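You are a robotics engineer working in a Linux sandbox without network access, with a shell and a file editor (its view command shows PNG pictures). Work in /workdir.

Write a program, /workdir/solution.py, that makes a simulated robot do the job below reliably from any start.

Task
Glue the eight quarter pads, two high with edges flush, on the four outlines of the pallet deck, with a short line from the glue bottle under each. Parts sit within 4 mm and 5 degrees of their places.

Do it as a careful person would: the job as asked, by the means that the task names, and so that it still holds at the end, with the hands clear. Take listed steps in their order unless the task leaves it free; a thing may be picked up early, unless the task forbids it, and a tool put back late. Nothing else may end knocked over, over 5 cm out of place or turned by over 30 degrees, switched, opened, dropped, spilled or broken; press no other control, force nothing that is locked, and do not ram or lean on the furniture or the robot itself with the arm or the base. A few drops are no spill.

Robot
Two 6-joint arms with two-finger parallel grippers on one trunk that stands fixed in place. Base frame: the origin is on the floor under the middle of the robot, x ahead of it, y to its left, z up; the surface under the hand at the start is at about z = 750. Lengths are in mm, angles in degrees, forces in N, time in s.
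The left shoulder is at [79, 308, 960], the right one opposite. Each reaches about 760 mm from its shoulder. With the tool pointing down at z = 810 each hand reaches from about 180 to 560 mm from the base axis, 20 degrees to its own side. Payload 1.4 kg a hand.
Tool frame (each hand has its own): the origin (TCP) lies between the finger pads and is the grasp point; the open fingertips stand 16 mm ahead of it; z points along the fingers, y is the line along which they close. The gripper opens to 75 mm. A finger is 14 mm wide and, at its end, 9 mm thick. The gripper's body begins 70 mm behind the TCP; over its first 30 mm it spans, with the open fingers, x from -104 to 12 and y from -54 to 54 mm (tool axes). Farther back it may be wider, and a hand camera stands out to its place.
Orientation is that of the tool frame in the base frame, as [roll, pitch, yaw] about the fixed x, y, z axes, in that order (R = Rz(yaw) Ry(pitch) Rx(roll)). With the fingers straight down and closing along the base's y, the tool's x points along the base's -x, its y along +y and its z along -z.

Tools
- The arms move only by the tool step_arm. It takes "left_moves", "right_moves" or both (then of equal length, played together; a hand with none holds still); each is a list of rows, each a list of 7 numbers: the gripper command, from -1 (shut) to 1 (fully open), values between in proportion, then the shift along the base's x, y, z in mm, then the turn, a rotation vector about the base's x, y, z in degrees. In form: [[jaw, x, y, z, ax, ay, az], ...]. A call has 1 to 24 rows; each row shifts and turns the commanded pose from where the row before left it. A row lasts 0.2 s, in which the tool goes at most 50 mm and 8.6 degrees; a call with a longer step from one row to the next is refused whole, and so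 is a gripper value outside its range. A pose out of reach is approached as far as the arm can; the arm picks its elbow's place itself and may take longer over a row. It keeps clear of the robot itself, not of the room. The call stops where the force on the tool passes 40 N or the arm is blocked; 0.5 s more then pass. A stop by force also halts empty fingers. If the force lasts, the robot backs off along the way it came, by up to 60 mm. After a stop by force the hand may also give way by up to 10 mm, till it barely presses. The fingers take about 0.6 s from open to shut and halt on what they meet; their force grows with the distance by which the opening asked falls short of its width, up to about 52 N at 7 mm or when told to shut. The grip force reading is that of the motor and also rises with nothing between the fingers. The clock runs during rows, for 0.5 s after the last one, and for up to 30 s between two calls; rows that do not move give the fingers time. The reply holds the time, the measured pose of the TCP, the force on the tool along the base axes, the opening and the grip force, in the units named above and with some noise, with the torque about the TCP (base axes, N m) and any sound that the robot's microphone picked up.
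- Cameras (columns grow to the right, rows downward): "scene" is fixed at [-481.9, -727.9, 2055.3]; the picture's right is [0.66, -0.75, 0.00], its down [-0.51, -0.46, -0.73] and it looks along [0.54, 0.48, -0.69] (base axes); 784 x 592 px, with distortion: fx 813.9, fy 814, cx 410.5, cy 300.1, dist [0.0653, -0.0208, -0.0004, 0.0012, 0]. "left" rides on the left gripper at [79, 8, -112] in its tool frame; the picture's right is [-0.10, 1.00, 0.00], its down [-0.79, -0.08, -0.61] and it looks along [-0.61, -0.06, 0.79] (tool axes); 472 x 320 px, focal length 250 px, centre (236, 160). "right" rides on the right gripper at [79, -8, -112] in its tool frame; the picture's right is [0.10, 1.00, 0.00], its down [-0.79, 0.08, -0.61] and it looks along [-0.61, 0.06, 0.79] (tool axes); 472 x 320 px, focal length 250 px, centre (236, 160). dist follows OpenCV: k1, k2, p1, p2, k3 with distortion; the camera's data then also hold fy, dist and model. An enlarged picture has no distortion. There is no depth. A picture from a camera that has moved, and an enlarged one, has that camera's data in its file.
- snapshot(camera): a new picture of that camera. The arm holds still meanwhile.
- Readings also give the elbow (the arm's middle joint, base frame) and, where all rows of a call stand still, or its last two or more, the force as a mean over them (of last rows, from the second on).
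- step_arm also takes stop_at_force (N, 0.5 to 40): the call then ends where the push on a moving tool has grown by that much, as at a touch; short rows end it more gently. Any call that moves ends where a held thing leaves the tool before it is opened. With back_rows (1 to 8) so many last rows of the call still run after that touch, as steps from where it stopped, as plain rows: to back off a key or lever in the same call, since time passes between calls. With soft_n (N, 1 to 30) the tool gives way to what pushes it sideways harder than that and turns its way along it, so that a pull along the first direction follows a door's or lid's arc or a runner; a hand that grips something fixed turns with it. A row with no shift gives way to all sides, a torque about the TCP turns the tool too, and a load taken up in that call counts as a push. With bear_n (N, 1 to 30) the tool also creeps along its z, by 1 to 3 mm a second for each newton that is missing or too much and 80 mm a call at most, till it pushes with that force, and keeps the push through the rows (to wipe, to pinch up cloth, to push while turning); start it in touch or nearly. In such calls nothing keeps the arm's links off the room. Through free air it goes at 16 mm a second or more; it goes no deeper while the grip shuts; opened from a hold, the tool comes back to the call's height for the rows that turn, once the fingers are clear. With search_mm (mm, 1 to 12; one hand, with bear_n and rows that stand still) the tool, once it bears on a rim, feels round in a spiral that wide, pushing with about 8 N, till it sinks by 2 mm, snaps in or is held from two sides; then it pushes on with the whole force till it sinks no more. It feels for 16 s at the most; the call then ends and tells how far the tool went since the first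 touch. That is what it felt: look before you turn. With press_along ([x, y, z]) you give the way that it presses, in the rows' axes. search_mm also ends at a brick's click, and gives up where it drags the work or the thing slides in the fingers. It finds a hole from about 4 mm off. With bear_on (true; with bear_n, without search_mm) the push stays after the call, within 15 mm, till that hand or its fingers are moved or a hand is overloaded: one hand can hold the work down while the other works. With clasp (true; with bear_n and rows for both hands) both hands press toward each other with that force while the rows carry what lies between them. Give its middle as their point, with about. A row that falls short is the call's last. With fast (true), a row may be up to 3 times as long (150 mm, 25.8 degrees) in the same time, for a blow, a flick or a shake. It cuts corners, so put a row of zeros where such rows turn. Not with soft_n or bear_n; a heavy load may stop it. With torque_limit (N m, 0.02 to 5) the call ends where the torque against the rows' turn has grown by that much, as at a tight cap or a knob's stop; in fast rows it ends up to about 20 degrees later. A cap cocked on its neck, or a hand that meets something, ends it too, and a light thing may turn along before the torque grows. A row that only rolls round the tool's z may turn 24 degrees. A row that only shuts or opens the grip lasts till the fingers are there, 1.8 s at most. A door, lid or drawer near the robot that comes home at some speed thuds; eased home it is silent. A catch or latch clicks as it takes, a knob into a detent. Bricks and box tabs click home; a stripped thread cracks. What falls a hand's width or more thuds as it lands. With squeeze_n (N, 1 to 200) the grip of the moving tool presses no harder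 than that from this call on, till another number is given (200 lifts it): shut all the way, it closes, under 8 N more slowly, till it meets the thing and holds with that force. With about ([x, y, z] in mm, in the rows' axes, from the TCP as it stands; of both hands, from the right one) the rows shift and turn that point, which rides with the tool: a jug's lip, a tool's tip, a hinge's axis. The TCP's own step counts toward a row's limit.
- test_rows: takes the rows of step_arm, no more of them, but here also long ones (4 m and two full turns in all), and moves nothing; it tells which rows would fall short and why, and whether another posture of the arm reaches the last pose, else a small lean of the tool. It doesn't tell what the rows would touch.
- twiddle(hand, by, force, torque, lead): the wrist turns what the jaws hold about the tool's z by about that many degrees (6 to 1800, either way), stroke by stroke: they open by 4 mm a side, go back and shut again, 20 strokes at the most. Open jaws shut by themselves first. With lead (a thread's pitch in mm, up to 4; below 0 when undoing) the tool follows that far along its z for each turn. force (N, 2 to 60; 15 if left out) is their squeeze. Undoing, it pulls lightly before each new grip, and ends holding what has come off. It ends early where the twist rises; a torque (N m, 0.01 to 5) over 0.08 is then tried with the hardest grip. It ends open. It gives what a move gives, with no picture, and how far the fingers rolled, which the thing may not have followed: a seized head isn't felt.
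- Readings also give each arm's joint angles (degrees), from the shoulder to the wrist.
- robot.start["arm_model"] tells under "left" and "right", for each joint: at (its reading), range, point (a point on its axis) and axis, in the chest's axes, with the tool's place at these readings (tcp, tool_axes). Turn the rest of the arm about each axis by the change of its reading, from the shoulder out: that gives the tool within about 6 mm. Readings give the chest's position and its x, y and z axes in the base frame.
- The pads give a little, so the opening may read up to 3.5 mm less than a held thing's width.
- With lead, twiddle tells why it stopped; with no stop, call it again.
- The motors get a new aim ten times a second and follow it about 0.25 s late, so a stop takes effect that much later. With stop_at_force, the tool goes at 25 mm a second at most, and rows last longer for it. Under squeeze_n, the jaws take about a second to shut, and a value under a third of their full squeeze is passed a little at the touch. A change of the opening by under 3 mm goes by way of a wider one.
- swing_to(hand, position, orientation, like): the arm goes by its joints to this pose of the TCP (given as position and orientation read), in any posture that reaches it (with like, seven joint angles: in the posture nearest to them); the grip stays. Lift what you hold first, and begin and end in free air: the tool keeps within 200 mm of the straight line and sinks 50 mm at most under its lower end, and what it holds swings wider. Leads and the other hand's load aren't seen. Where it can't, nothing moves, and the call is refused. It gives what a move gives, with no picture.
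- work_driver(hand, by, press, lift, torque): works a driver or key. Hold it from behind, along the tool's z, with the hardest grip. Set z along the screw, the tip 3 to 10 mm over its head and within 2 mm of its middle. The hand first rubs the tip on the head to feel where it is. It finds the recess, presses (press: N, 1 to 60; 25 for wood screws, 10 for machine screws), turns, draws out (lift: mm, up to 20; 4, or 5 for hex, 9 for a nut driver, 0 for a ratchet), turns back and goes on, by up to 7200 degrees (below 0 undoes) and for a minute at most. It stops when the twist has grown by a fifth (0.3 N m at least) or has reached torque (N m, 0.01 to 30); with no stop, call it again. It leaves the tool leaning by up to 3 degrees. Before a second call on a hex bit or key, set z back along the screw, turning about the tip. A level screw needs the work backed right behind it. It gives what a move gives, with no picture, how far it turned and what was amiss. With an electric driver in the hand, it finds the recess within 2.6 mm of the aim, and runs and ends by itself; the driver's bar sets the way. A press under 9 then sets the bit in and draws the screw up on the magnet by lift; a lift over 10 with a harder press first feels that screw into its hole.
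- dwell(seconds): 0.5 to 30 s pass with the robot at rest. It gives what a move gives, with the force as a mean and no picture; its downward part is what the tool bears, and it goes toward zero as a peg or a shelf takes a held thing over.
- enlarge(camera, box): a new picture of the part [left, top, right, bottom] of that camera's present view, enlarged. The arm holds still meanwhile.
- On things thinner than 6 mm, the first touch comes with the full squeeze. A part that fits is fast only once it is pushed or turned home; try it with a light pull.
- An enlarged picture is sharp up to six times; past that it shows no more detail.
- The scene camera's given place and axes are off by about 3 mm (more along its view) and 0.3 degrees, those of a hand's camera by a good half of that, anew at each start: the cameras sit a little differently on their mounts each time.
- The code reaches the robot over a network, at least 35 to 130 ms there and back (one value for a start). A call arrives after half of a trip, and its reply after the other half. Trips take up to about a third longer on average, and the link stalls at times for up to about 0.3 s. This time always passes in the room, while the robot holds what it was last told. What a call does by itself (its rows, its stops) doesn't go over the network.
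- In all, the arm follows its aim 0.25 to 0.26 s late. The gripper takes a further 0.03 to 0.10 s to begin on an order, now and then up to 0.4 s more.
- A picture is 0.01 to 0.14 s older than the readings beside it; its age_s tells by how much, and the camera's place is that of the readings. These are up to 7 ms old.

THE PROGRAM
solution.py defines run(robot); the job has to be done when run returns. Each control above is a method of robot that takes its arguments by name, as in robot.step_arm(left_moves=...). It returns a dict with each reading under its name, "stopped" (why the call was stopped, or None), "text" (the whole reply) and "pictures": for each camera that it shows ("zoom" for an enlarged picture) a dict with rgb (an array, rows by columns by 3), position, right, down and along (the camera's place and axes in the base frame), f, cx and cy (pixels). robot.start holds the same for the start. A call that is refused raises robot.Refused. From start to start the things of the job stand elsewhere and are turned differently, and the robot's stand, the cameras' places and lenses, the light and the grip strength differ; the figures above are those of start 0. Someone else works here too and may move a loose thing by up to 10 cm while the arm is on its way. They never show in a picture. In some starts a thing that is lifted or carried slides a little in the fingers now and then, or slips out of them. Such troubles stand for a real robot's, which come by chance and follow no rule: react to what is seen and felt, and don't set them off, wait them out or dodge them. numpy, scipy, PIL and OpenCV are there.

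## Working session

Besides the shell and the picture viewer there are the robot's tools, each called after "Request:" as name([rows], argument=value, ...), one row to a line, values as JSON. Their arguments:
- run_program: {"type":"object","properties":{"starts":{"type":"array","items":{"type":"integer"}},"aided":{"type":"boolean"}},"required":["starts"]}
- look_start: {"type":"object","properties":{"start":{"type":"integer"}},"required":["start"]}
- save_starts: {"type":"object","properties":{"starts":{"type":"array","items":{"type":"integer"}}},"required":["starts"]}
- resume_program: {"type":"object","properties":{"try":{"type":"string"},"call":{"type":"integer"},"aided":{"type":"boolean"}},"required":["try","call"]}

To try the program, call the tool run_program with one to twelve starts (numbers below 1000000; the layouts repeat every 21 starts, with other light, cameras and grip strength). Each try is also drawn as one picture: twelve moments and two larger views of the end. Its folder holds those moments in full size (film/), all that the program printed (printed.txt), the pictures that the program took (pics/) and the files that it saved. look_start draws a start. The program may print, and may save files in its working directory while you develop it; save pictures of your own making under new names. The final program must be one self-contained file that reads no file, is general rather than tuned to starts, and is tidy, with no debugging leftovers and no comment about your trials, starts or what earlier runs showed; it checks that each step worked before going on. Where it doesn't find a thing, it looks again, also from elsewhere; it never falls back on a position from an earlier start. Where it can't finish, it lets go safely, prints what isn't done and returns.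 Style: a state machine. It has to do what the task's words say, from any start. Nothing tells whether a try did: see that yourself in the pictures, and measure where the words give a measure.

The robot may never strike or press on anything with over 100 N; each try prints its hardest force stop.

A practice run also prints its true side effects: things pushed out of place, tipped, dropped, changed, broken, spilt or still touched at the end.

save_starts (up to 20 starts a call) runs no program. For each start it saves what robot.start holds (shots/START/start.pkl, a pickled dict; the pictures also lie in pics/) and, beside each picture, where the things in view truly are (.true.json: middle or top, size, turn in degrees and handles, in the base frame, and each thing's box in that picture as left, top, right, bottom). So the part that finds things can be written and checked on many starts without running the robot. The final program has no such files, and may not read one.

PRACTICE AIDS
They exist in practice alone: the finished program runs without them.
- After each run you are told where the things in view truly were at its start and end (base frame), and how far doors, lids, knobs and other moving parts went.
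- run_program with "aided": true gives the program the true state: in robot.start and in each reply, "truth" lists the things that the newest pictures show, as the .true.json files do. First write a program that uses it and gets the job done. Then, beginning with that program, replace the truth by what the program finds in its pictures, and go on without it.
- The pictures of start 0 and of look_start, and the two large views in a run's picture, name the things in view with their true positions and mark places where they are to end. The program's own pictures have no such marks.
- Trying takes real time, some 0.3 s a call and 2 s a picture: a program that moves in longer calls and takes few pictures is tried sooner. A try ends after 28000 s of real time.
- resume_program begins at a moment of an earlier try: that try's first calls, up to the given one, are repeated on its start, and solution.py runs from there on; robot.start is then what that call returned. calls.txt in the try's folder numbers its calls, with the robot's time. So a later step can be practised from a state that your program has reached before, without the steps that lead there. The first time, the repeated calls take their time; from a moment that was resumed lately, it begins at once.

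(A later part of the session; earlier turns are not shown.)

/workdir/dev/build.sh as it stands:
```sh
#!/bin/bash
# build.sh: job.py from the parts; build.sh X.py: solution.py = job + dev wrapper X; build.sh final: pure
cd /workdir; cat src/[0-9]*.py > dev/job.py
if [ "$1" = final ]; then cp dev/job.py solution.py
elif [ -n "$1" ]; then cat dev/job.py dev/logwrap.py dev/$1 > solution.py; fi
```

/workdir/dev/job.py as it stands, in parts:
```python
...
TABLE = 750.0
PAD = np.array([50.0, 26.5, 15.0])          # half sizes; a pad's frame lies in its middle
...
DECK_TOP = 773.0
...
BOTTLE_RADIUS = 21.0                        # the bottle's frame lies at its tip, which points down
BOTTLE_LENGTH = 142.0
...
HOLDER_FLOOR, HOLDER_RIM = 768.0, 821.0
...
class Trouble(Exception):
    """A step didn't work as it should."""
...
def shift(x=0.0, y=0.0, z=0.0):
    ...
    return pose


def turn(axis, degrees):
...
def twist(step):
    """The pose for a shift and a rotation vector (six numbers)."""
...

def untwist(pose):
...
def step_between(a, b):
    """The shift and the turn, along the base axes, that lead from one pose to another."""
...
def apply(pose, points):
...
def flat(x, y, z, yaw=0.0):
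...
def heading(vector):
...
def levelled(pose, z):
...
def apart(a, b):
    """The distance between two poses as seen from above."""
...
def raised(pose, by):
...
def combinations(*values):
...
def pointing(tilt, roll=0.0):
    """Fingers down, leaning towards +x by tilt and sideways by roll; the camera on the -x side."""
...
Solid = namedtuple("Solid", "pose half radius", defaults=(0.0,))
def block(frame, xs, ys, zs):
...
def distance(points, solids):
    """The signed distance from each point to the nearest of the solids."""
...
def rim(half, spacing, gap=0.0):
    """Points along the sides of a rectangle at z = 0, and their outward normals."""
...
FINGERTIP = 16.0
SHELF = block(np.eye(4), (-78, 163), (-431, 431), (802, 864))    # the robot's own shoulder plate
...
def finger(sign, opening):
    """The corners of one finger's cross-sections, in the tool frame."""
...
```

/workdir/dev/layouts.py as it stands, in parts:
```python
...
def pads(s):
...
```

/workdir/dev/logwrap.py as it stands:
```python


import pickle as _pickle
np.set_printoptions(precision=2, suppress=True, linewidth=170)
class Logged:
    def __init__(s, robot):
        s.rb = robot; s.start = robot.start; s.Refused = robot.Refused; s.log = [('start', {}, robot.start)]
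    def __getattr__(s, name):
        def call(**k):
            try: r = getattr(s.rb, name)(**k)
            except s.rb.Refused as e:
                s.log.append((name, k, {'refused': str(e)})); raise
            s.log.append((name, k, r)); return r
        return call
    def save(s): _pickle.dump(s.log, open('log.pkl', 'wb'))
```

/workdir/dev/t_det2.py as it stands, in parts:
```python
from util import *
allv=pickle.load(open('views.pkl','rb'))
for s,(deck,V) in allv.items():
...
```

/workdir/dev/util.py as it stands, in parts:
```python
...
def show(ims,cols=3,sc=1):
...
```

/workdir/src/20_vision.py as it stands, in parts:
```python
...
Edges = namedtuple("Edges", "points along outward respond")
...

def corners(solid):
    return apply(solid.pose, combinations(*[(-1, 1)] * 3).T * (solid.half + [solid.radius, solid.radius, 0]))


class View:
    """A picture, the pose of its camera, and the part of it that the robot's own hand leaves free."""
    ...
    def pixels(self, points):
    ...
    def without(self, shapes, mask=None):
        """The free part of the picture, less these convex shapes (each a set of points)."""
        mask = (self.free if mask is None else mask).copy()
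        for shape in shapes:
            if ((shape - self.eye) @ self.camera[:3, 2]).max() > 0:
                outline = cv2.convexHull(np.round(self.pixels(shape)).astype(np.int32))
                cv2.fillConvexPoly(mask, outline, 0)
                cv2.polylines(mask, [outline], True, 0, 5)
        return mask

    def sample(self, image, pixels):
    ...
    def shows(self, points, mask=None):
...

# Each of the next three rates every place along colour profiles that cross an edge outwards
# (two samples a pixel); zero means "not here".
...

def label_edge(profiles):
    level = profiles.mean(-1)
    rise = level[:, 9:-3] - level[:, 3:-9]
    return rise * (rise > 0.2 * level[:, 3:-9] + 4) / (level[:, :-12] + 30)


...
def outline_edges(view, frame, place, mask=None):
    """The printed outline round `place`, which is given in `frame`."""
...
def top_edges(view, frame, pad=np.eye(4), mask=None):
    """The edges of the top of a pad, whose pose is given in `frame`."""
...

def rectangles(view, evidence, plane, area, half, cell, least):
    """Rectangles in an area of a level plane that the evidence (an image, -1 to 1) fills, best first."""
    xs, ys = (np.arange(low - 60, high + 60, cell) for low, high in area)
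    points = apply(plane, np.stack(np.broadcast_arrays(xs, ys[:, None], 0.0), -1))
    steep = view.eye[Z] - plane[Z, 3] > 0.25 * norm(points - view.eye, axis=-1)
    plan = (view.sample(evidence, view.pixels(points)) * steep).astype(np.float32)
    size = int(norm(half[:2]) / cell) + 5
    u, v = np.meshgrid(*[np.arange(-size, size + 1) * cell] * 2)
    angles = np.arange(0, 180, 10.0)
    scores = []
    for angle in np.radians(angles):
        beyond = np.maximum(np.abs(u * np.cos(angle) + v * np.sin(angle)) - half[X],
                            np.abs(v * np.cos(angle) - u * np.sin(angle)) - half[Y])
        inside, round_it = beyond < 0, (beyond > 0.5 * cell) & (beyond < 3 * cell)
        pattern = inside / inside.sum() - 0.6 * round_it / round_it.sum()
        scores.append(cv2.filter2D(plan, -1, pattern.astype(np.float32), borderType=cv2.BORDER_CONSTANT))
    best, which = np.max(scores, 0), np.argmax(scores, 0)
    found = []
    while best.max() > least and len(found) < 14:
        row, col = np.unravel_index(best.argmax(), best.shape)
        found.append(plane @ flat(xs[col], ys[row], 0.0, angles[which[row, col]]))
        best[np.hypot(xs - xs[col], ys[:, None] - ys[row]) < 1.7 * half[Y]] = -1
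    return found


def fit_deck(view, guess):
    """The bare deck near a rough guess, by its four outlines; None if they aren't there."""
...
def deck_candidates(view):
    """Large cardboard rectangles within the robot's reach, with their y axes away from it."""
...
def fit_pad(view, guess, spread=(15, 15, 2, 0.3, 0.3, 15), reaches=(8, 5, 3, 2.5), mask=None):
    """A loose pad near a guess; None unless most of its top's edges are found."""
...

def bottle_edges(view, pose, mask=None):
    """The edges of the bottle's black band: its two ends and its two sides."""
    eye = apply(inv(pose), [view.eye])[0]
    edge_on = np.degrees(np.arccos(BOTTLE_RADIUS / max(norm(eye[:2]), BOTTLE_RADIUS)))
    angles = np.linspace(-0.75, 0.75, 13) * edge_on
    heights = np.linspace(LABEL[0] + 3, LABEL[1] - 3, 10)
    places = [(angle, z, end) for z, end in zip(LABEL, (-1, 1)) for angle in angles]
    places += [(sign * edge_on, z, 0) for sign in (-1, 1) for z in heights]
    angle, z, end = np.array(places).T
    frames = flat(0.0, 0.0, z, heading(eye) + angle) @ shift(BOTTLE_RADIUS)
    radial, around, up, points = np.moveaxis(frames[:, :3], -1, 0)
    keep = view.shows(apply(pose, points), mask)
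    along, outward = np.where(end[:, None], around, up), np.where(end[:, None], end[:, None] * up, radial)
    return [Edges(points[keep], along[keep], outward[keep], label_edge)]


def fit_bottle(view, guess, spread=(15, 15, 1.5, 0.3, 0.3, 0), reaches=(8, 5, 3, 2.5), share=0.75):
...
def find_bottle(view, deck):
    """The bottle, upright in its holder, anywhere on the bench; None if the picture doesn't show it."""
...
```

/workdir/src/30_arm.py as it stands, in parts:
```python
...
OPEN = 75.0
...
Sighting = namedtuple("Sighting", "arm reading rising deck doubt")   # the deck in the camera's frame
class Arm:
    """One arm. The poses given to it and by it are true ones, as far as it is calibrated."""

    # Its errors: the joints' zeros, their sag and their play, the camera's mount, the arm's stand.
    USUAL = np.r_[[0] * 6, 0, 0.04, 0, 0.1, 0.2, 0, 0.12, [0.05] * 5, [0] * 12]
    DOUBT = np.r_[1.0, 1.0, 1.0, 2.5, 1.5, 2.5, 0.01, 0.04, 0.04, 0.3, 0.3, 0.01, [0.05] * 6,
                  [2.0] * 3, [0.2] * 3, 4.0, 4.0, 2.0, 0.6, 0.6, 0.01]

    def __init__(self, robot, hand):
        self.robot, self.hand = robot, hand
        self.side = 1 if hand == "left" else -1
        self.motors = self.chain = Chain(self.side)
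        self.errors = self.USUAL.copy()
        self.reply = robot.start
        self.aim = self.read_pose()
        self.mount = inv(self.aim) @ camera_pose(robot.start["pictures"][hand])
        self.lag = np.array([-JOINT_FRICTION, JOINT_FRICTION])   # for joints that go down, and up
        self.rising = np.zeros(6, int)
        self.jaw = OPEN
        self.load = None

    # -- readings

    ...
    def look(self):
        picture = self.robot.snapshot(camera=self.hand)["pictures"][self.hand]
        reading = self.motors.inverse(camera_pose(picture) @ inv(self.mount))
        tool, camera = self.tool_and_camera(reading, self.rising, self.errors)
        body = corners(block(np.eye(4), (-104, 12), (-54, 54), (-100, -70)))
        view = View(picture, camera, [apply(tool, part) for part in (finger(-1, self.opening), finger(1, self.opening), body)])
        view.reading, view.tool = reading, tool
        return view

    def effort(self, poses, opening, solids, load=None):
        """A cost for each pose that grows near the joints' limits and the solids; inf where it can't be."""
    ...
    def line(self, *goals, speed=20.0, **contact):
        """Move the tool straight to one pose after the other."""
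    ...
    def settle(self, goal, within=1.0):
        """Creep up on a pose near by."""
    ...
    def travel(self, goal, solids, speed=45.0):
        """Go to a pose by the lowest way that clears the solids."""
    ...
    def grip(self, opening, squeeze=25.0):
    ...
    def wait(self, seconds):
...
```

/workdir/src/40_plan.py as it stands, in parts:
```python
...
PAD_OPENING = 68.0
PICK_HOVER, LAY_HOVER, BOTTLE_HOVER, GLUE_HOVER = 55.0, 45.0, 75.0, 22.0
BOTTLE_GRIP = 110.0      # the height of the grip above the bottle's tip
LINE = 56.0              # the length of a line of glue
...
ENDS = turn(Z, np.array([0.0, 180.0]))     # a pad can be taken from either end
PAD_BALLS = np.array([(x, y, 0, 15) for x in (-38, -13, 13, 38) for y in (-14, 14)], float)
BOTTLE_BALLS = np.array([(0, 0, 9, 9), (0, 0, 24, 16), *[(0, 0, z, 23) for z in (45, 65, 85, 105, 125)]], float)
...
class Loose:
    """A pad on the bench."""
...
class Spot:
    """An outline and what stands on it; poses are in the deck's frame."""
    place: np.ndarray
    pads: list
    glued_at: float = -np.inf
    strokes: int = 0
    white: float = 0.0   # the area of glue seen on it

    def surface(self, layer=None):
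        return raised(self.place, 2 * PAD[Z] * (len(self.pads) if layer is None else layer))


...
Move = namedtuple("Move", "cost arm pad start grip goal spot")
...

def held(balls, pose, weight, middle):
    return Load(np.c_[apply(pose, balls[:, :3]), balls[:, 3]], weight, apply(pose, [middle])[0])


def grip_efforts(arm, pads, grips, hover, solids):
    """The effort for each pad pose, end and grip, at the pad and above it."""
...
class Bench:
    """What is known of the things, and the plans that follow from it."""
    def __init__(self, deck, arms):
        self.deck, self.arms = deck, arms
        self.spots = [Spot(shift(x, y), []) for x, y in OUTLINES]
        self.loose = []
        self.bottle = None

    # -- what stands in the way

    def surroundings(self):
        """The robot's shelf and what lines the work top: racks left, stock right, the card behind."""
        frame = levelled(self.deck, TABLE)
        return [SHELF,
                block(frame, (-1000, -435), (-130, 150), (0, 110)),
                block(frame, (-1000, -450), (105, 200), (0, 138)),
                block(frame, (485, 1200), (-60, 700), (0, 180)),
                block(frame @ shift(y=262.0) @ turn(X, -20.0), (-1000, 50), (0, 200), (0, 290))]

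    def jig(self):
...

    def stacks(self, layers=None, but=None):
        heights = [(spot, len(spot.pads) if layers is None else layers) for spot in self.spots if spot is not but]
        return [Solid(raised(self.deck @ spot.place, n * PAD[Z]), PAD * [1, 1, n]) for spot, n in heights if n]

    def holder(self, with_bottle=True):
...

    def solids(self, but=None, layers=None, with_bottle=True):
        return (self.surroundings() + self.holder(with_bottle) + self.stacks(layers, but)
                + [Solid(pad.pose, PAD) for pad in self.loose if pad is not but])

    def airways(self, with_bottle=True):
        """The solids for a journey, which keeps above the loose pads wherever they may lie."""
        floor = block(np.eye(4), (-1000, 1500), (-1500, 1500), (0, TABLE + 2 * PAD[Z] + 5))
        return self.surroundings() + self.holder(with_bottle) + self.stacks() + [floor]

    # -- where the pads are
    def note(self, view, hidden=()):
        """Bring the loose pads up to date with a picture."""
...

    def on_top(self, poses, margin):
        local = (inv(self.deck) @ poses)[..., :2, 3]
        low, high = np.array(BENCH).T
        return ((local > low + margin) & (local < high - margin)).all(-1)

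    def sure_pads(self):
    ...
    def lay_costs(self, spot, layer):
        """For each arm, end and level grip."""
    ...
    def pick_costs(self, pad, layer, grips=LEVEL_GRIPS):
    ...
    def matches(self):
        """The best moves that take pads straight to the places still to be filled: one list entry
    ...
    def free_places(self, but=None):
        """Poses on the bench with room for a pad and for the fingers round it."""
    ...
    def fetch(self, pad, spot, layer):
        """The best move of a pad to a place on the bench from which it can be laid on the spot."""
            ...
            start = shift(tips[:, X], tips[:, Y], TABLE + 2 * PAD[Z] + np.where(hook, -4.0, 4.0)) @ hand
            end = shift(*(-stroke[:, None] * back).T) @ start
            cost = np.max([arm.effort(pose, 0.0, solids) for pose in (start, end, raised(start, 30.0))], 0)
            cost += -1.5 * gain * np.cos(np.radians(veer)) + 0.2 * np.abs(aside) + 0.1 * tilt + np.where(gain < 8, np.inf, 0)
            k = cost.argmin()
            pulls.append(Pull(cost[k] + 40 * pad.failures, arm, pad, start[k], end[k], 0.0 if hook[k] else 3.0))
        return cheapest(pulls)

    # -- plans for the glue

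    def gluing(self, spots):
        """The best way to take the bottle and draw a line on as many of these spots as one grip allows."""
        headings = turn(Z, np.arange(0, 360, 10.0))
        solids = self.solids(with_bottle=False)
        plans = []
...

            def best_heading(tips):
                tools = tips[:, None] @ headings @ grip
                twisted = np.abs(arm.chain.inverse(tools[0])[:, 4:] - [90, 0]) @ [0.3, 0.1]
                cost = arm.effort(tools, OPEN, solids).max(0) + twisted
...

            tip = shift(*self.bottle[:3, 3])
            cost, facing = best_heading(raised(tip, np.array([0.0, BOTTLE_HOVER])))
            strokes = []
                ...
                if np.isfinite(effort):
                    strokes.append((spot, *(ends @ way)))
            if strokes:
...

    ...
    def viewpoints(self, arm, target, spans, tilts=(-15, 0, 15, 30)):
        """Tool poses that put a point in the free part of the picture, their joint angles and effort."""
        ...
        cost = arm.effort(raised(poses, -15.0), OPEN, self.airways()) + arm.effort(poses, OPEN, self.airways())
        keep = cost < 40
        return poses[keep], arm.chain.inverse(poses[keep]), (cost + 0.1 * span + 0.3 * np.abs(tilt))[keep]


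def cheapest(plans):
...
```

View /workdir/tmp/m.png

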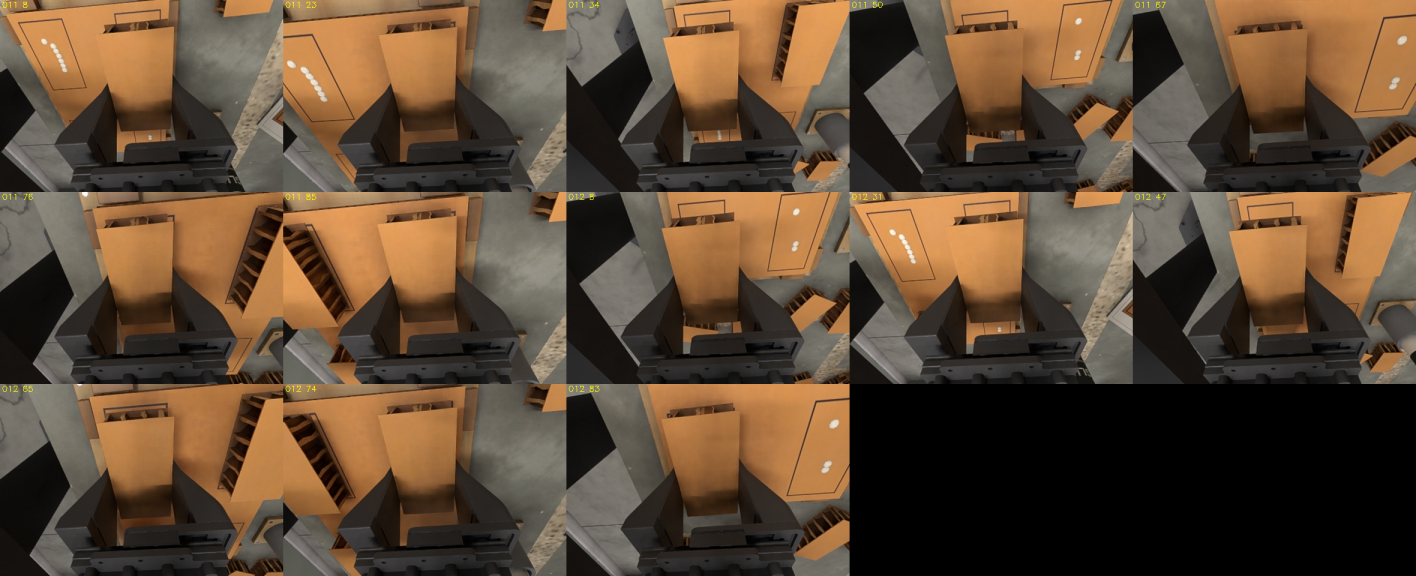

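```bash
cd /workdir; python - <<'E'
import re
def sub(path,a,b,n=1):
    s=open(path).read();assert a in s,(path,a);open(path,'w').write(s.replace(a,b) if n==0 else s.replace(a,b,n))
v='src/20_vision.py'
sub(v,'''            if ((shape - self.eye) @ self.camera[:3, 2]).max() > 0:
                outline = cv2.convexHull(np.round(self.pixels(shape)).astype(np.int32))
''','''            ahead = shape[(shape - self.eye) @ self.camera[:3, 2] > 0]
            if len(ahead):
                outline = cv2.convexHull(np.round(self.pixels(ahead)).astype(np.int32))
''')
sub(v,'''    return apply(solid.pose, combinations(*[(-1, 1)] * 3).T * (solid.half + [solid.radius, solid.radius, 0]))
''','''    """Points all over the box round a solid."""
    return apply(solid.pose, combinations(*[np.linspace(-1, 1, 7)] * 3).T * (solid.half + [solid.radius, solid.radius, 0]))
''')
sub(v,'def corners(solid)','def shape_of(solid)')
sub(v,'# Each of the next three','# Each of the next four')
sub(v,'def label_edge(','''def faint_edge(profiles):
    level = np.log(profiles + 8)
    step = norm(level[:, 8:-4] - level[:, 4:-8], axis=-1)
    return np.sqrt(step) * (step > 0.05)


def label_edge(''')
sub(v,'def rectangles(','''def top_edges_on_cardboard(view, frame, pad=np.eye(4), mask=None):
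    """The same before a ground of cardboard, where only the edges over a side in view are strong."""
    points, along, outward, _ = top_edges(view, frame, pad, mask)
    towards = apply(inv(frame), [view.eye]) - points
    strong = (towards * outward).sum(1) > 0.12 * norm(towards, axis=1)
    return [Edges(points[part], along[part], outward[part], respond)
            for part, respond in ((strong, cardboard_edge), (~strong, faint_edge))]


def rectangles(''')
for p in ('src/20_vision.py','src/30_arm.py','src/40_plan.py'):
    s=open(p).read();s=re.sub(r'\bcorners\(','shape_of(',s);open(p,'w').write(s)
sub(v,'def bottle_edges(','''def fit_near_pad(view, guess, spread, reaches=(10, 6, 4, 2.5, 2)):
    """A pad close to the camera, before any ground."""
    fit = track(view, guess, lambda pose: top_edges_on_cardboard(view, pose), spread, reaches)
    return fit if fit.found >= max(20, 0.45 * fit.shown) else None


def glue_on(view, surface):
    """For each millimetre along a pad's place, how many across it are white."""
    x, y = np.meshgrid(np.arange(-45.0, 46), np.arange(-22.0, 23))
    colour = view.sample(view.rgb, view.pixels(apply(surface, np.stack([x, y, 0 * x + 1], -1))))
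    blue = colour[..., 2] / (colour[..., 0] + 1)
    return ((blue > np.median(blue) + 0.2) & (colour[..., 2] > 1.25 * np.median(colour[..., 2]))).sum(0)


def bottle_edges(''')
a='src/30_arm.py'
sub(a,'''        view = View(picture, camera, [apply(tool, part) for part in (finger(-1, self.opening), finger(1, self.opening), body)])
''','''        parts = [apply(tool, part) for part in (finger(-1, self.opening), finger(1, self.opening), body)]
        view = View(picture, camera, parts + [shape_of(SHELF)])
''')
sub(a,'''        self.jaw = OPEN
        self.load = None
''','''        self.jaw = OPEN
        self.load = None
        self.rest = self.motors.stand @ turn(Z, 60.0 * self.side) @ shift(260.0, 0.0, 70.0) @ pointing(15.0)
''')
p='src/40_plan.py'
sub(p,'''        self.deck, self.arms = deck, arms
''','''        self.deck, self.arms = deck, arms
        self.frame = levelled(deck, TABLE)
''')
sub(p,'''        frame = levelled(self.deck, TABLE)
        return [SHELF,
                block(frame, (-1000, -435), (-130, 150), (0, 110)),
                block(frame, (-1000, -450), (105, 200), (0, 138)),
                block(frame, (485, 1200), (-60, 700), (0, 180)),
                block(frame @ shift(y=262.0) @ turn(X, -20.0), (-1000, 50), (0, 200), (0, 290))]
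''','''        far = [x for x, y, _ in apply(inv(self.frame), [pad.pose[:3, 3] for pad in self.sure_pads()] or np.zeros((0, 3)))
               if x > -50 and y > 250]
        self.card_end = min([self.card_end, *[x - 90 for x in far]])
        return [SHELF,
                block(self.frame, (-1000, -435), (-130, 150), (0, 110)),
                block(self.frame, (-1000, -450), (105, 200), (0, 138)),
                block(self.frame, (485, 1200), (-60, 700), (0, 180)),
                block(self.frame @ shift(y=266.0) @ turn(X, -20.0), (-1000, self.card_end), (0, 200), (0, 290))]
''')
sub(p,'''        self.bottle = None

''','''        self.bottle = None
        self.card_end = 55.0

''')
sub(p,"(spot, len(spot.pads) if layers is None else layers) for spot","(spot, max(len(spot.pads), layers)) for spot")
sub(p,"def stacks(self, layers=None, but=None)","def stacks(self, layers=0, but=None)")
sub(p,"def solids(self, but=None, layers=None,","def solids(self, but=None, layers=0,")
sub(p,'''        floor = block(np.eye(4), (-1000, 1500), (-1500, 1500), (0, TABLE + 2 * PAD[Z] + 5))
        return self.surroundings() + self.holder(with_bottle) + self.stacks() + [floor]
''','''        top = HOLDER_FLOOR + BOTTLE_LENGTH if self.bottle is None else TABLE + 2 * PAD[Z] + 5
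        return self.surroundings() + self.holder(with_bottle) + self.stacks() + [ground(top)]
''')
sub(p,'''def held(balls''','''def ground(top):
    return block(np.eye(4), (-1000, 1500), (-1500, 1500), (0, top))


def held(balls''')
sub(p,'''    def on_top(self''','''    def sight(self, view, deck, spot, hidden=(), spread=(6, 6, 2, 0.4, 0.4, 1.5)):
        """The deck as a picture shows it round a spot, by the bare outlines and the pads laid so far."""
        def in_front_of(other):
            taller = [Solid(deck @ pad, PAD + 2) for third in self.spots for pad in third.pads[len(other.pads):]]
            return view.without([*hidden, *map(shape_of, taller + self.holder()[2:])])

        def model(frame):
            groups = []
            for other, mask in zip(self.spots, masks):
                if other.pads:
                    groups += top_edges_on_cardboard(view, frame, inv(spot.place) @ other.pads[-1], mask)
                else:
                    groups.append(outline_edges(view, frame, inv(spot.place) @ other.place, mask))
            return groups

        masks = [in_front_of(other) for other in self.spots]
        fit = track(view, deck @ spot.place, model, spread, (8, 5, 3, 2.5, 2))
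        return fit.pose @ inv(spot.place) if fit.found >= max(18, 0.4 * fit.shown) else None

    def on_top(self''')
sub(p,'''                    strokes.append((spot, *(ends @ way)))''','''                    strokes.append((spot, *(ends @ way)))''')
sub(p,'''            def best_heading(tips):
                tools = tips[:, None] @ headings @ grip
''','''            def best_heading(tips, standoffs=0.0):
                tools = tips[:, None] @ headings @ grip @ shift(z=standoffs)
''')
sub(p,'''best_heading(raised(tip, np.array([0.0, BOTTLE_HOVER])))''','''best_heading(raised(tip, np.array([0, BOTTLE_HOVER, 0])), [[0], [0], [-BOTTLE_STANDOFF]])''')
sub(p,"BOTTLE_GRIP = 110.0 ","BOTTLE_STANDOFF = 60.0\nBOTTLE_GRIP = 110.0 ")
sub(p,'''        keep = cost < 40
''','''        sight = np.linspace(target[:3, 3] + [0, 0, 35], apply(poses, [(79, 0, -112)])[:, 0], 12)
        keep = (cost < 40) & (distance(sight, [SHELF] + self.holder()[2:]).min(0) > 10)
''')
E
cat > src/50_job.py <<'E'


# --------------------------------------------------------------------------------------- the job

WET = 210.0          # seconds for which a line of glue is trusted to be wet
SETTING = 7.0        # seconds for which a laid pad is held still
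LOW_HOVER = 6.0
DEAR = 70.0          # a move that costs more than this is worth preparing for
LOOKOUTS = ((-290, -30), (-290, 190), (-70, 210), (290, 200), (290, -30))    # in the deck's frame
MOST_STEPS, MOST_TROUBLES, MOST_SURVEYS = 220, 25, 3


class Job:
    """The state machine. Each state is a method that returns the next state, or None at the end."""

    def __init__(self, robot):
        self.arms = [Arm(robot, "left"), Arm(robot, "right")]
        self.arm = self.arms[0]      # the one at work
        self.bench = None
        self.sightings = []
        self.task = None             # the Move, Pull or Gluing under way
        self.holding = None          # "pad" or "bottle"
        self.in_hand = None          # the held thing's pose in the tool frame
        self.lookouts_used = []
        self.surveys = 0

    def run(self):
        state, troubles = self.find_deck, 0
        for _ in range(MOST_STEPS):
            try:
                state = state()
            except Trouble as trouble:
                print(f"{state.__name__}: {trouble}")
                troubles += 1
                state = self.recover if troubles < MOST_TROUBLES else None
            if state is None:
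                break
        self.withdraw()

    # -- helpers

    @property
    def now(self):
        return max(arm.reply["time_s"] for arm in self.arms)

    def airways(self):
        return self.bench.airways(self.holding != "bottle") if self.bench else [SHELF, ground(930.0)]

    def park(self, arm):
        if norm(arm.pose[:3, 3] - arm.rest[:3, 3]) > 40:
            arm.travel(arm.rest, self.airways())

    def use(self, arm):
        """Put an arm to work, with the other one out of its way."""
        for other in self.arms:
            if other is not arm:
                self.park(other)
        self.arm = arm
        return arm

    def look_at(self, target, arms=None, spans=(270, 330, 400, 480), afresh=False):
        """A picture of a place by the handiest arm; `afresh`, from where none was taken yet."""
        choices = []
        for arm in arms or self.bench.arms:
            poses, joints, cost = self.bench.viewpoints(arm, target, spans)
            cost = cost + 0.06 * norm(joints - arm.q, axis=1) + 8 * (arm is not self.arm)
            for used in self.lookouts_used if afresh else ():
                cost += 40 * np.exp(-norm(step_between(poses, used[None]) * [1, 1, 1, 2, 2, 2], axis=1) / 90)
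            choices += [(c, arm, pose) for c, pose in zip(cost, poses)]
        if not choices:
            raise Trouble("no place to look from")
        _, arm, pose = min(choices, key=lambda choice: choice[0])
        self.lookouts_used.append(pose)
        self.use(arm).travel(pose, self.airways())
        return arm.look()

    def add_sighting(self, view, guesses):
        """Calibrate with one more picture of the bare deck; returns its pose, or None if it isn't seen."""
        for guess in guesses:
            fit = fit_deck(view, guess)
            if fit:
                seen = inv(view.camera) @ fit.pose
                self.sightings.append(Sighting(self.arm, view.reading, self.arm.rising, seen, inv(fit.information)))
                return calibrate(self.arms, self.sightings, self.bench.deck if self.bench else levelled(fit.pose, DECK_TOP))
        return None

    def take_hold(self, thing, pose):
        """Shut the fingers on a pad or the bottle, which is at that pose."""
        arm = self.arm
        width, squeeze = (2 * PAD[Y], 30.0) if thing == "pad" else (2 * BOTTLE_RADIUS, 200.0)
        arm.grip(0.0, squeeze)
        if not width - 5 < arm.opening < width + 2.5:
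            raise Trouble(f"the fingers shut to {arm.opening:.0f} mm, not on the {thing}")
        self.holding = thing
        self.set_in_hand(inv(arm.pose) @ pose)

    def set_in_hand(self, pose):
        self.in_hand = pose
        self.arm.load = held(PAD_BALLS, pose, 0.2, (0, 0, 0)) if self.holding == "pad" else held(BOTTLE_BALLS, pose, 1.7, (0, 0, 80))

    def check_hold(self, first=False):
        """Look at what the fingers hold and measure how it sits; it can slide between them."""
        arm = self.arm
        view = arm.look()
        if arm.opening < 35:
            raise Trouble(f"the {self.holding} has left the fingers")
        across = (3.0, 2.0) if first else (0.2, 0.2)
        spread = (5, across[0], 4, across[1], 5, across[1])
        guess = view.tool @ self.in_hand
        if self.holding == "pad":
            fit = fit_near_pad(view, guess, spread) or fit_near_pad(view, guess, spread, (30, 20, 12, 6, 4, 2.5, 2))
        else:
            fit = fit_bottle(view, guess, (*spread[:5], 0), (12, 8, 5, 3, 2.5), 0.5)
        if not fit:
            raise Trouble(f"can't make out the {self.holding} in the fingers")
        self.set_in_hand(inv(view.tool) @ fit.pose)
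        return view

    def held_shape(self, view):
        return shape_of(Solid(view.tool @ self.in_hand, PAD + 1))

    def tool_for(self, pose):
        """The tool's pose that puts the held thing at that pose."""
        return pose @ inv(self.in_hand)

    def let_go(self, opening):
        self.arm.grip(opening)
        self.holding = self.in_hand = self.arm.load = None
        if self.arm.opening < opening - 6:
            raise Trouble("the fingers don't open")

    def is_wet(self, spot):
        return self.now - spot.glued_at < WET

    # -- states: getting to know the bench

    def find_deck(self):
        for bearing, tilt, arm in product((-25.0, 25.0, -65.0), (-2.0, -22.0), self.arms):
            pose = arm.motors.stand @ turn(Z, bearing * arm.side) @ shift(290.0, 0.0, 130.0) @ pointing(tilt)
            self.use(arm).travel(pose, self.airways())
            view = arm.look()
            deck = self.add_sighting(view, deck_candidates(view))
            if deck is not None:
                self.bench = Bench(deck, [arm for arm in self.arms if apart(arm.motors.stand, deck) < 670])
                return self.calibrate
        print("The pallet deck is nowhere to be seen.")
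        return None

    def calibrate(self):
        bench = self.bench
        for arm in sorted(bench.arms, key=lambda arm: arm is not self.arm):
            poses, joints, _ = bench.viewpoints(arm, bench.deck, (310, 350, 400))
            tried = [arm.q]
            while len(poses) and sum(s.arm is arm for s in self.sightings) < 7 and len(tried) < 12:
                best = np.min([norm((joints - q) * [1, 1, 1, 1, 1, 0.5], axis=1) for q in tried], 0).argmax()
                tried.append(joints[best])
                self.use(arm).travel(poses[best], self.airways())
                view = arm.look()
                deck = self.add_sighting(view, [bench.deck, *deck_candidates(view)[:1]])
                bench.deck = bench.deck if deck is None else deck
        arms = [arm for arm in bench.arms if sum(s.arm is arm for s in self.sightings) >= 3]
        if not arms:
            self.bench, self.sightings = None, []
            raise Trouble("the deck was seen too seldom")
        self.bench = Bench(bench.deck, arms)
        return self.survey

    def survey(self):
        bench = self.bench
        self.surveys += 1
        targets = [bench.frame @ shift(x, y, 2 * PAD[Z]) for x, y in LOOKOUTS]
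        if bench.bottle is None:
            targets.insert(0, bench.frame @ shift(0.0, 130.0, 100.0))
        while targets and not self.all_found():
            view = self.look_at(targets.pop(0), spans=(330, 400, 480), afresh=self.surveys > 1)
            if bench.bottle is None:
                fit = find_bottle(view, bench.deck)
                bench.bottle = fit and shift(*fit.pose[:2, 3], HOLDER_FLOOR)
            bench.note(view)
            targets.sort(key=lambda target: apart(target, self.arm.pose))
        for pad in [pad for pad in bench.loose if pad not in bench.sure_pads()]:
            bench.note(self.look_at(raised(pad.pose, PAD[Z]), afresh=True))
        bench.loose = bench.sure_pads()
        return self.plan

    def all_found(self):
        return self.bench.bottle is not None and len(self.bench.sure_pads()) >= len(self.bench.openings())

    # -- states: choosing what to do

    def plan(self):
        bench = self.bench
        openings = bench.openings()
        if not openings:
            return None
        if not self.all_found() and self.surveys < MOST_SURVEYS:
            return self.survey
        moves = dict(zip(openings, bench.matches()))
        next_up = {spot: move for (spot, layer), move in moves.items() if layer == len(spot.pads)}
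        wet = [move for spot, move in next_up.items() if move and self.is_wet(spot)]
        if wet:
            self.task = min(wet, key=lambda move: move.spot.glued_at + 100 * (move.arm is not self.arm))
            return self.pick
        for layer in (0, 1):
            due = {spot: move for spot, move in next_up.items() if len(spot.pads) == layer}
            self.task = bench.preparation(due, [move.pad for move in moves.values() if move])
            if self.task:
                return self.pull if isinstance(self.task, Pull) else self.pick
            self.task = bench.bottle is not None and bench.gluing([spot for spot, move in due.items() if move])
            if self.task:
                return self.take_bottle
        return None

    # -- states: the pads

    def pull(self):
        bench, pad = self.bench, self.task.pad
        bench.note(self.look_at(raised(pad.pose, PAD[Z]), [self.task.arm]))
        pull = bench.pull(pad) if pad in bench.loose else None
        if not pull:
            pad.failures += 1
            return self.plan
        arm, before = self.use(pull.arm), pad.pose
        arm.jaw = 0.0
        arm.travel(raised(pull.start, 30.0), self.airways())
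        arm.settle(raised(pull.start, 30.0), 2.0)
        press = dict(push=(0, 0, -pull.force), at=(0, 0, FINGERTIP))
        arm.line(pull.start, speed=8.0, **press)
        arm.line(pull.end, speed=6.0, **press)
        arm.line(pull.end @ shift(z=-10.0) if pull.force else pull.end, raised(pull.end, 40.0))
        arm.jaw = OPEN
        pad.pose, pad.seen_from = shift(*(pull.end - pull.start)[:3, 3] / 2) @ pad.pose, np.inf
        bench.note(self.look_at(raised(pad.pose, PAD[Z]), [arm]))
        if pad in bench.loose and apart(pad.pose, before) < 5:
            pad.failures += 1
        return self.plan

    def pick(self):
        bench, move = self.bench, self.task
        arm, pad, start = self.use(move.arm), move.pad, move.start
        arm.jaw = PAD_OPENING
        arm.travel(raised(start @ move.grip, PICK_HOVER), self.airways())
        view = arm.look()
        fit = fit_pad(view, start, reaches=(20, 12, 8, 5, 3, 2.5))
        bench.note(view)
        if not fit or apart(fit.pose, start) > 15:
            pad.hits, pad.seen_from = (pad.hits, pad.seen_from) if fit else (0, np.inf)
            return self.plan
        if pad not in bench.loose:
            bench.loose.append(pad)
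        pad.pose = start = levelled(fit.pose, fit.pose[Z, 3])
        goal = start @ move.grip
        pad.failures += 1
        if not np.isfinite(arm.effort(goal[None], PAD_OPENING - 4, bench.solids(but=pad))[0]):
            return self.plan
        arm.line(raised(goal, 32.0))
        arm.settle(raised(goal, 32.0), 2.0)
        arm.line(goal, speed=12.0)
        if arm.pose[Z, 3] > goal[Z, 3] + 8:
            raise Trouble("the fingers don't get down beside the pad")
        arm.settle(goal, 1.5)
        self.take_hold("pad", start)
        bench.loose.remove(pad)
        arm.line(raised(goal, PICK_HOVER))
        self.check_hold(first=True)
        self.surveys = 0
        return self.lay if move.spot else self.set_down

    def set_down(self):
        arm, bench, goal = self.arm, self.bench, self.task.goal
        arm.travel(raised(self.tool_for(goal), PICK_HOVER), self.airways())
        view = self.check_hold()
        bench.note(view, [self.held_shape(view)])
        if distance(apply(goal, rim(PAD, 20.0)[0]), bench.solids()).min() < 6:
            raise Trouble("the place for the pad is taken")
        arm.line(raised(self.tool_for(goal), LOW_HOVER))
        arm.line(raised(self.tool_for(goal), -1.0), speed=5.0, push=(0, 0, -1))
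        pad = Loose(levelled(arm.pose @ self.in_hand, goal[Z, 3]), 400.0, 2)
        self.let_go(PAD_OPENING)
        bench.loose.append(pad)
        arm.line(raised(arm.pose, PICK_HOVER))
        bench.note(arm.look())
        return self.plan

    def lay(self):
        arm, bench, spot, goal = self.arm, self.bench, self.task.spot, self.task.goal
        if spot.pads:
            goal = goal @ twist(0.5 * untwist(inv(goal) @ nearer_end(raised(spot.pads[-1], 2 * PAD[Z]), goal)) * [1, 1, 0, 0, 0, 1])
        deck, bias = bench.deck, np.zeros(6)

        def measure_error():
            nonlocal deck
            view = self.check_hold()
            seen = bench.sight(view, deck, spot, [self.held_shape(view)])
            if seen is None:
                raise Trouble("the deck isn't where it was")
            deck = seen
            return untwist(inv(deck @ goal) @ view.tool @ self.in_hand) * [1, 1, 1, 0, 0, 1]

        def aim(height):
            return raised(self.tool_for(deck @ goal @ twist(bias)), height)

        arm.travel(aim(LAY_HOVER), self.airways())
        measure_error()
        for _ in range(4):
            for _ in range(4):
                arm.line(aim(LOW_HOVER), speed=12.0)
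                arm.settle(aim(LOW_HOVER), 0.7)
                if norm((measure_error() - bias)[[0, 1, 5]]) < 1.0:
                    break
            arm.line(aim(-1.0), speed=4.0, push=(0, 0, -3))
            error = measure_error()
            if norm(error[:2]) < 1.7 and abs(error[5]) < 2 and error[Z] < 2:
                break
            bias -= 0.7 * error * [1, 1, 0, 0, 0, 1]
            arm.line(raised(arm.pose, LOW_HOVER + 3), speed=12.0)
        else:
            raise Trouble("the pad doesn't come down on its place")
        arm.wait(SETTING)
        arm.line(arm.pose, speed=4.0, push=(0, 0, -0.5))
        laid = goal @ twist(error * [1, 1, 0, 0, 0, 1])
        self.let_go(PAD_OPENING)
        spot.glued_at, spot.strokes, spot.white = -np.inf, 0, 0
        arm.line(raised(arm.pose, PICK_HOVER))
        view = arm.look()
        seen = bench.sight(view, deck, spot, [shape_of(Solid(deck @ laid, PAD + 2))])
        fit = fit_near_pad(view, (deck if seen is None else seen) @ laid, (3, 3, 0.5, 0.2, 0.2, 3))
        spot.pads.append(laid)
        return self.plan

    # -- states: the glue

    def take_bottle(self):
        bench, plan = self.bench, self.task
        arm, standoff = self.use(plan.arm), plan.grip @ shift(z=-BOTTLE_STANDOFF)
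        arm.jaw = OPEN
        arm.travel(plan.take @ standoff, self.airways())
        fit = fit_bottle(arm.look(), plan.take, reaches=(20, 12, 8, 5, 3, 2.5), share=0.6)
        if not fit:
            bench.bottle = None
            raise Trouble("the bottle isn't where it was")
        take = flat(*fit.pose[:2, 3], HOLDER_FLOOR, heading(plan.take[:3, X]))
        bench.bottle = take
        arm.line(take @ standoff, take @ plan.grip, speed=14.0)
        arm.settle(take @ plan.grip)
        self.take_hold("bottle", take)
        arm.line(raised(arm.pose, BOTTLE_HOVER), speed=10.0)
        self.check_hold(first=True)
        return self.draw_lines

    def draw_lines(self):
        arm, plan = self.arm, self.task

        def tool(tip, height):
            pose = raised(tip, height) @ plan.grip
            return shift(*(raised(tip, height) - pose @ self.in_hand)[:3, 3]) @ pose

        for spot, start, end in plan.strokes:
            arm.travel(tool(start, GLUE_HOVER), self.airways())
            self.check_hold()
            arm.line(tool(start, 5.0), speed=10.0)
            arm.settle(tool(start, 5.0), 1.5)
            press = dict(push=(0, 0, -2.5), at=self.in_hand[:3, 3])
            spot.strokes += 1
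            spot.drawn_at = self.now
            arm.line(tool(start, -2.0), tool(end, -2.0), speed=3.5, **press)
            arm.line(tool(end, GLUE_HOVER), speed=10.0)
        return self.return_bottle

    def return_bottle(self):
        arm, home = self.arm, self.bench.bottle
        arm.travel(raised(self.tool_for(home), BOTTLE_HOVER), self.airways())
        self.check_hold()
        arm.settle(raised(self.tool_for(home), BOTTLE_HOVER))
        arm.line(raised(self.tool_for(home), 40.0), speed=10.0)
        arm.settle(raised(self.tool_for(home), 40.0))
        arm.line(self.tool_for(home), speed=7.0, push=(0, 0, -1.5))
        if (arm.pose @ self.in_hand)[Z, 3] > HOLDER_FLOOR + 7:
            raise Trouble("the bottle doesn't go down into its holder")
        self.let_go(OPEN)
        arm.line(arm.pose @ shift(z=-BOTTLE_STANDOFF), speed=14.0)
        if not fit_bottle(arm.look(), home, (6, 6, 3, 3, 3, 0), (12, 8, 5, 3, 2.5), 0.6):
            self.bench.bottle = None
            raise Trouble("the bottle doesn't stand in its holder")
        return self.inspect_glue

    def inspect_glue(self):
        bench = self.bench
        unchecked = [spot for spot in bench.spots if spot.drawn_at]
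        for attempt in range(4):
            if unchecked:
                middle = shift(*np.mean([(bench.deck @ spot.surface())[:3, 3] for spot in unchecked], 0))
                view = self.look_at(middle, afresh=attempt > 0)
                deck = bench.sight(view, bench.deck, unchecked[0])
                for spot in list(unchecked) if deck is not None else ():
                    taller = [Solid(deck @ pad, PAD) for other in bench.spots for pad in other.pads[len(spot.pads):]]
                    mask = view.without(map(shape_of, taller + bench.holder()[2:]))
                    if view.shows(apply(deck @ spot.surface(), rim((38, 18), 8.0)[0]), mask).all():
                        white = glue_on(view, deck @ spot.surface())
                        if (white - spot.white > 1).sum() >= 30:
                            spot.glued_at = spot.drawn_at
                        spot.white, spot.drawn_at = white, None
                        unchecked.remove(spot)
        return self.plan

    # -- states: after trouble, and at the end

    def recover(self):
        arm = self.arm
        arm.wait(0.5)
        if self.holding and arm.opening < 35:
            self.holding = self.in_hand = arm.load = None
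        if not self.holding:
            arm.grip(max(arm.jaw, PAD_OPENING))
        arm.line(raised(arm.pose, float(np.clip(900 - arm.pose[Z, 3], 10, 60))), speed=10.0)
        if not self.bench:
            return self.find_deck
        if self.holding == "bottle":
            return self.return_bottle
        if self.holding == "pad":
            self.task = self.bench.putting_aside(arm, inv(self.in_hand))
            return self.set_down if self.task else None
        return self.plan

    def withdraw(self):
        try:
            for arm in sorted(self.arms, key=lambda arm: arm is not self.arm):
                self.park(arm)
            self.arm.wait(15)
        except Trouble as trouble:
            print(f"withdraw: {trouble}")
        left = len(self.bench.openings()) if self.bench else 8
        print(f"Not done: {left} of the eight pads aren't glued on." if left else "All eight pads are glued on.")


def run(robot):
    Job(robot).run()
E
python - <<'E'
def sub(path,a,b):
    s=open(path).read();assert a in s,(path,a);open(path,'w').write(s.replace(a,b,1))
p='/workdir/src/40_plan.py'
sub(p,'''    glued_at: float = -np.inf
''','''    glued_at: float = -np.inf
    drawn_at: float = None
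''')
sub(p,'''def ground(top)''','''def nearer_end(pad, like):
    """A pad's pose, taken from the end that makes it most like another."""
    return pad @ ENDS[int(pad[:3, X] @ like[:3, X] < 0)]


def ground(top)''')
sub(p,'''    # -- plans for the glue
''','''    def preparation(self, due, promised):
        """A move or a pull that makes a pad handy for one of the due spots (spot: move) that lack one."""
        lacking = [spot for spot, move in due.items() if not move and np.isfinite(self.lay_costs(spot, len(spot.pads)).min())]
        idle = [pad for pad in self.sure_pads() if pad not in promised and pad.failures < 3]
        for spot in lacking:
            move = cheapest([self.fetch(pad, spot, len(spot.pads)) for pad in idle])
            if move:
                return move
        far = [pad for pad in idle if not np.isfinite(self.pick_costs(pad, -1, slice(None)).min())]
        return cheapest([self.pull(pad) for pad in far]) if lacking else None

    def putting_aside(self, arm, grip):
        """The best place on the bench for the pad that an arm holds."""
        places = self.free_places()
        cost = grip_efforts(arm, places, grip[None], PICK_HOVER, self.solids() + [self.jig()])[..., 0]
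        cost += 0.05 * apart(places, arm.pose)[:, None]
        k, end = np.unravel_index(cost.argmin(), cost.shape)
        return cheapest([Move(cost[k, end], arm, None, None, grip, places[k] @ ENDS[end], None)])

    # -- plans for the glue
''')
E
cat > dev/x_run.py <<'E'
import sys as _sys, time as _time
_TR=[]
def _trace(cls,name,show):
    f=getattr(cls,name)
    def g(*a,**k):
        r=f(*a,**k);show(r,*a,**k);return r
    g.__name__=name;setattr(cls,name,g)
def _say(*a): _TR.append(f'{_J.now:6.1f} #{len(_RB.log)-1} '+' '.join(str(x) for x in a))
def _wrap(name):
    f=getattr(Job,name)
    def g(s):
        t=s.task
        _say('==',name,s.arm.hand if not t else t.arm.hand, *( [t.start[:2,3].round(),'grip',untwist(inv(pointing(0))@t.grip).round(),'->',(s.bench.spots.index(t.spot) if t.spot else t.goal[:2,3].round()),round(t.cost)] if name=='pick' else [t.pad.pose[:2,3].round(),t.force,(t.end-t.start)[:3,3].round()] if name=='pull' else []))
        try: r=f(s)
        except Trouble as e: _say('!! trouble',e);raise
        if name=='survey': _say('pads',[(*p.pose[:2,3].round().astype(int).tolist(),p.hits) for p in s.bench.loose],'bottle',s.bench.bottle is not None and s.bench.bottle[:2,3])
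        if name=='calibrate': _say('deck',untwist(s.bench.deck),len(s.sightings))
        if name=='lay': _say('laid',untwist(inv(t.spot.place)@nearer_end(t.spot.pads[-1],t.spot.place)))
        return r
    g.__name__=name;setattr(Job,name,g)
for _n in [n for n in 'find_deck calibrate survey pull pick set_down lay take_bottle draw_lines return_bottle inspect_glue recover'.split() if hasattr(Job,n)]: _wrap(_n)
_trace(Job,'check_hold',lambda r,s,**k:_say('  hand',untwist(s.in_hand@s.task.grip) if s.task else '',round(s.arm.opening,1)))
def _sight(r,b,view,deck,spot,*a,**k):
    e=''
    if r is not None and _J.holding=='pad': e=untwist(inv(r@_J.task.goal)@view.tool@_J.in_hand)
    _say('  sight',None if r is None else untwist(inv(deck@spot.place)@r@spot.place),_LF[0].found,_LF[0].shown,'err',e)
_LF=[None]
_trace(Bench,'sight',_sight)
_tk=track
def track(*a,**k):
    _LF[0]=_tk(*a,**k);return _LF[0]
_go=glue_on
def glue_on(*a):
    r=_go(*a);_say('  glue',(r>1).sum(),r.sum());return r
_lk=Arm.look
_VS={}
def _look(s):
    v=_lk(s);_VS[len(_RB.log)-1]=dict(hand=s.hand,camera=v.camera,tool=v.tool,in_hand=_J.in_hand,holding=_J.holding,opening=s.opening,deck=_J.bench and _J.bench.deck,pads=_J.bench and [list(x.pads) for x in _J.bench.spots],bottle=_J.bench and _J.bench.bottle);return v
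Arm.look=_look
def run(robot):
    global _J,_RB
    _RB=Logged(robot);_J=Job(_RB)
    try: (globals().get('main') or Job.run)(_J)
    finally:
        _RB.save();open('trace.txt','w').write('\n'.join(_TR)+'\n');_pickle.dump(_VS,open('views.pkl','wb'));print('cpu',round(_time.process_time()))
E
dev/build.sh x_run.py; python -c "import solution"
```

```text
(no output)
```

Request:
run_program(starts=[1])

```text
start 1: the program ran to its end; ended at 985 s after 664 calls; force stops 1, the hardest at 40 N; side effects: none; picture: runs/015_start1/film.png
truly, at the start (base frame, mm): quarter pad middle [310.0, -164.0, 765.0], turned -19.0 degrees; quarter pad middle [299.0, 409.0, 765.0], turned -85.0 degrees; quarter pad middle [423.0, -177.0, 765.0], turned -88.0 degrees; quarter pad middle [377.0, 374.0, 765.0], turned -86.0 degrees; quarter pad middle [534.0, -126.0, 765.0], turned -118.0 degrees; quarter pad middle [619.0, 269.0, 765.0], turned -87.0 degrees; quarter pad middle [637.0, -94.0, 765.0], turned 86.0 degrees; quarter pad middle [497.0, 416.0, 765.0], turned 115.0 degrees; short wall middle [314.0, 655.0, 808.0], turned -90.0 degrees; short wall middle [347.0, 655.0, 808.0], turned -90.0 degrees; white divider middle [380.0, 655.0, 800.0], turned -90.0 degrees; long wall middle [413.0, 655.0, 808.0], turned -90.0 degrees; long wall middle [446.0, 655.0, 808.0], turned -90.0 degrees; corner post middle [545.0, 590.0, 821.0], turned 180.0 degrees; corner protector middle [445.0, -452.0, 830.0], turned 10.0 degrees; pallet deck middle [415.0, 120.0, 765.0], turned -90.0 degrees
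truly, at the end (base frame, mm): quarter pad middle [352.0, 33.0, 788.0], turned 90.0 degrees; quarter pad middle [348.0, 219.0, 818.0], turned 90.0 degrees; quarter pad middle [412.0, -178.0, 776.0], turned -90.0 degrees; quarter pad middle [352.0, 208.0, 788.0], turned 90.0 degrees; quarter pad middle [476.0, 36.0, 788.0], turned -90.0 degrees; quarter pad middle [627.0, 270.0, 765.0], turned -88.0 degrees; quarter pad middle [628.0, -93.0, 776.0], turned 83.0 degrees; quarter pad middle [476.0, 207.0, 788.0], turned 90.0 degrees; short wall middle [314.0, 655.0, 808.0], turned -90.0 degrees; short wall middle [347.0, 655.0, 808.0], turned -90.0 degrees; white divider middle [380.0, 655.0, 800.0], turned -90.0 degrees; corner protector middle [445.0, -452.0, 830.0], turned 10.0 degrees; long wall middle [413.0, 655.0, 808.0], turned -90.0 degrees; long wall middle [446.0, 655.0, 808.0], turned -90.0 degrees; corner post middle [545.0, 590.0, 821.0], turned 180.0 degrees; skew-cut single-ply offcut middle [572.0, -642.0, 925.0], turned 51.0 degrees
pick: the fingers shut to 56 mm, not on the pad
pick: the fingers don't get down beside the pad
pick: the fingers shut to 57 mm, not on the pad
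pick: the fingers don't get down beside the pad
pick: no free way for the right arm
recover: the right arm stopped short: stopped in row 4 (right hand): the force on the tool passed its limit at 40 N (the readings are from after the stop); the commanded pose is now the measured one
pick: no free way for the right arm
pick: no free way for the right arm
pick: the right arm stopped short: out of reach
pick: the fingers shut to 56 mm, not on the pad
pick: the fingers shut to 29 mm, not on the pad
pick: the fingers shut to 30 mm, not on the pad
Not done: 3 of the eight pads aren't glued on.
cpu 40
```

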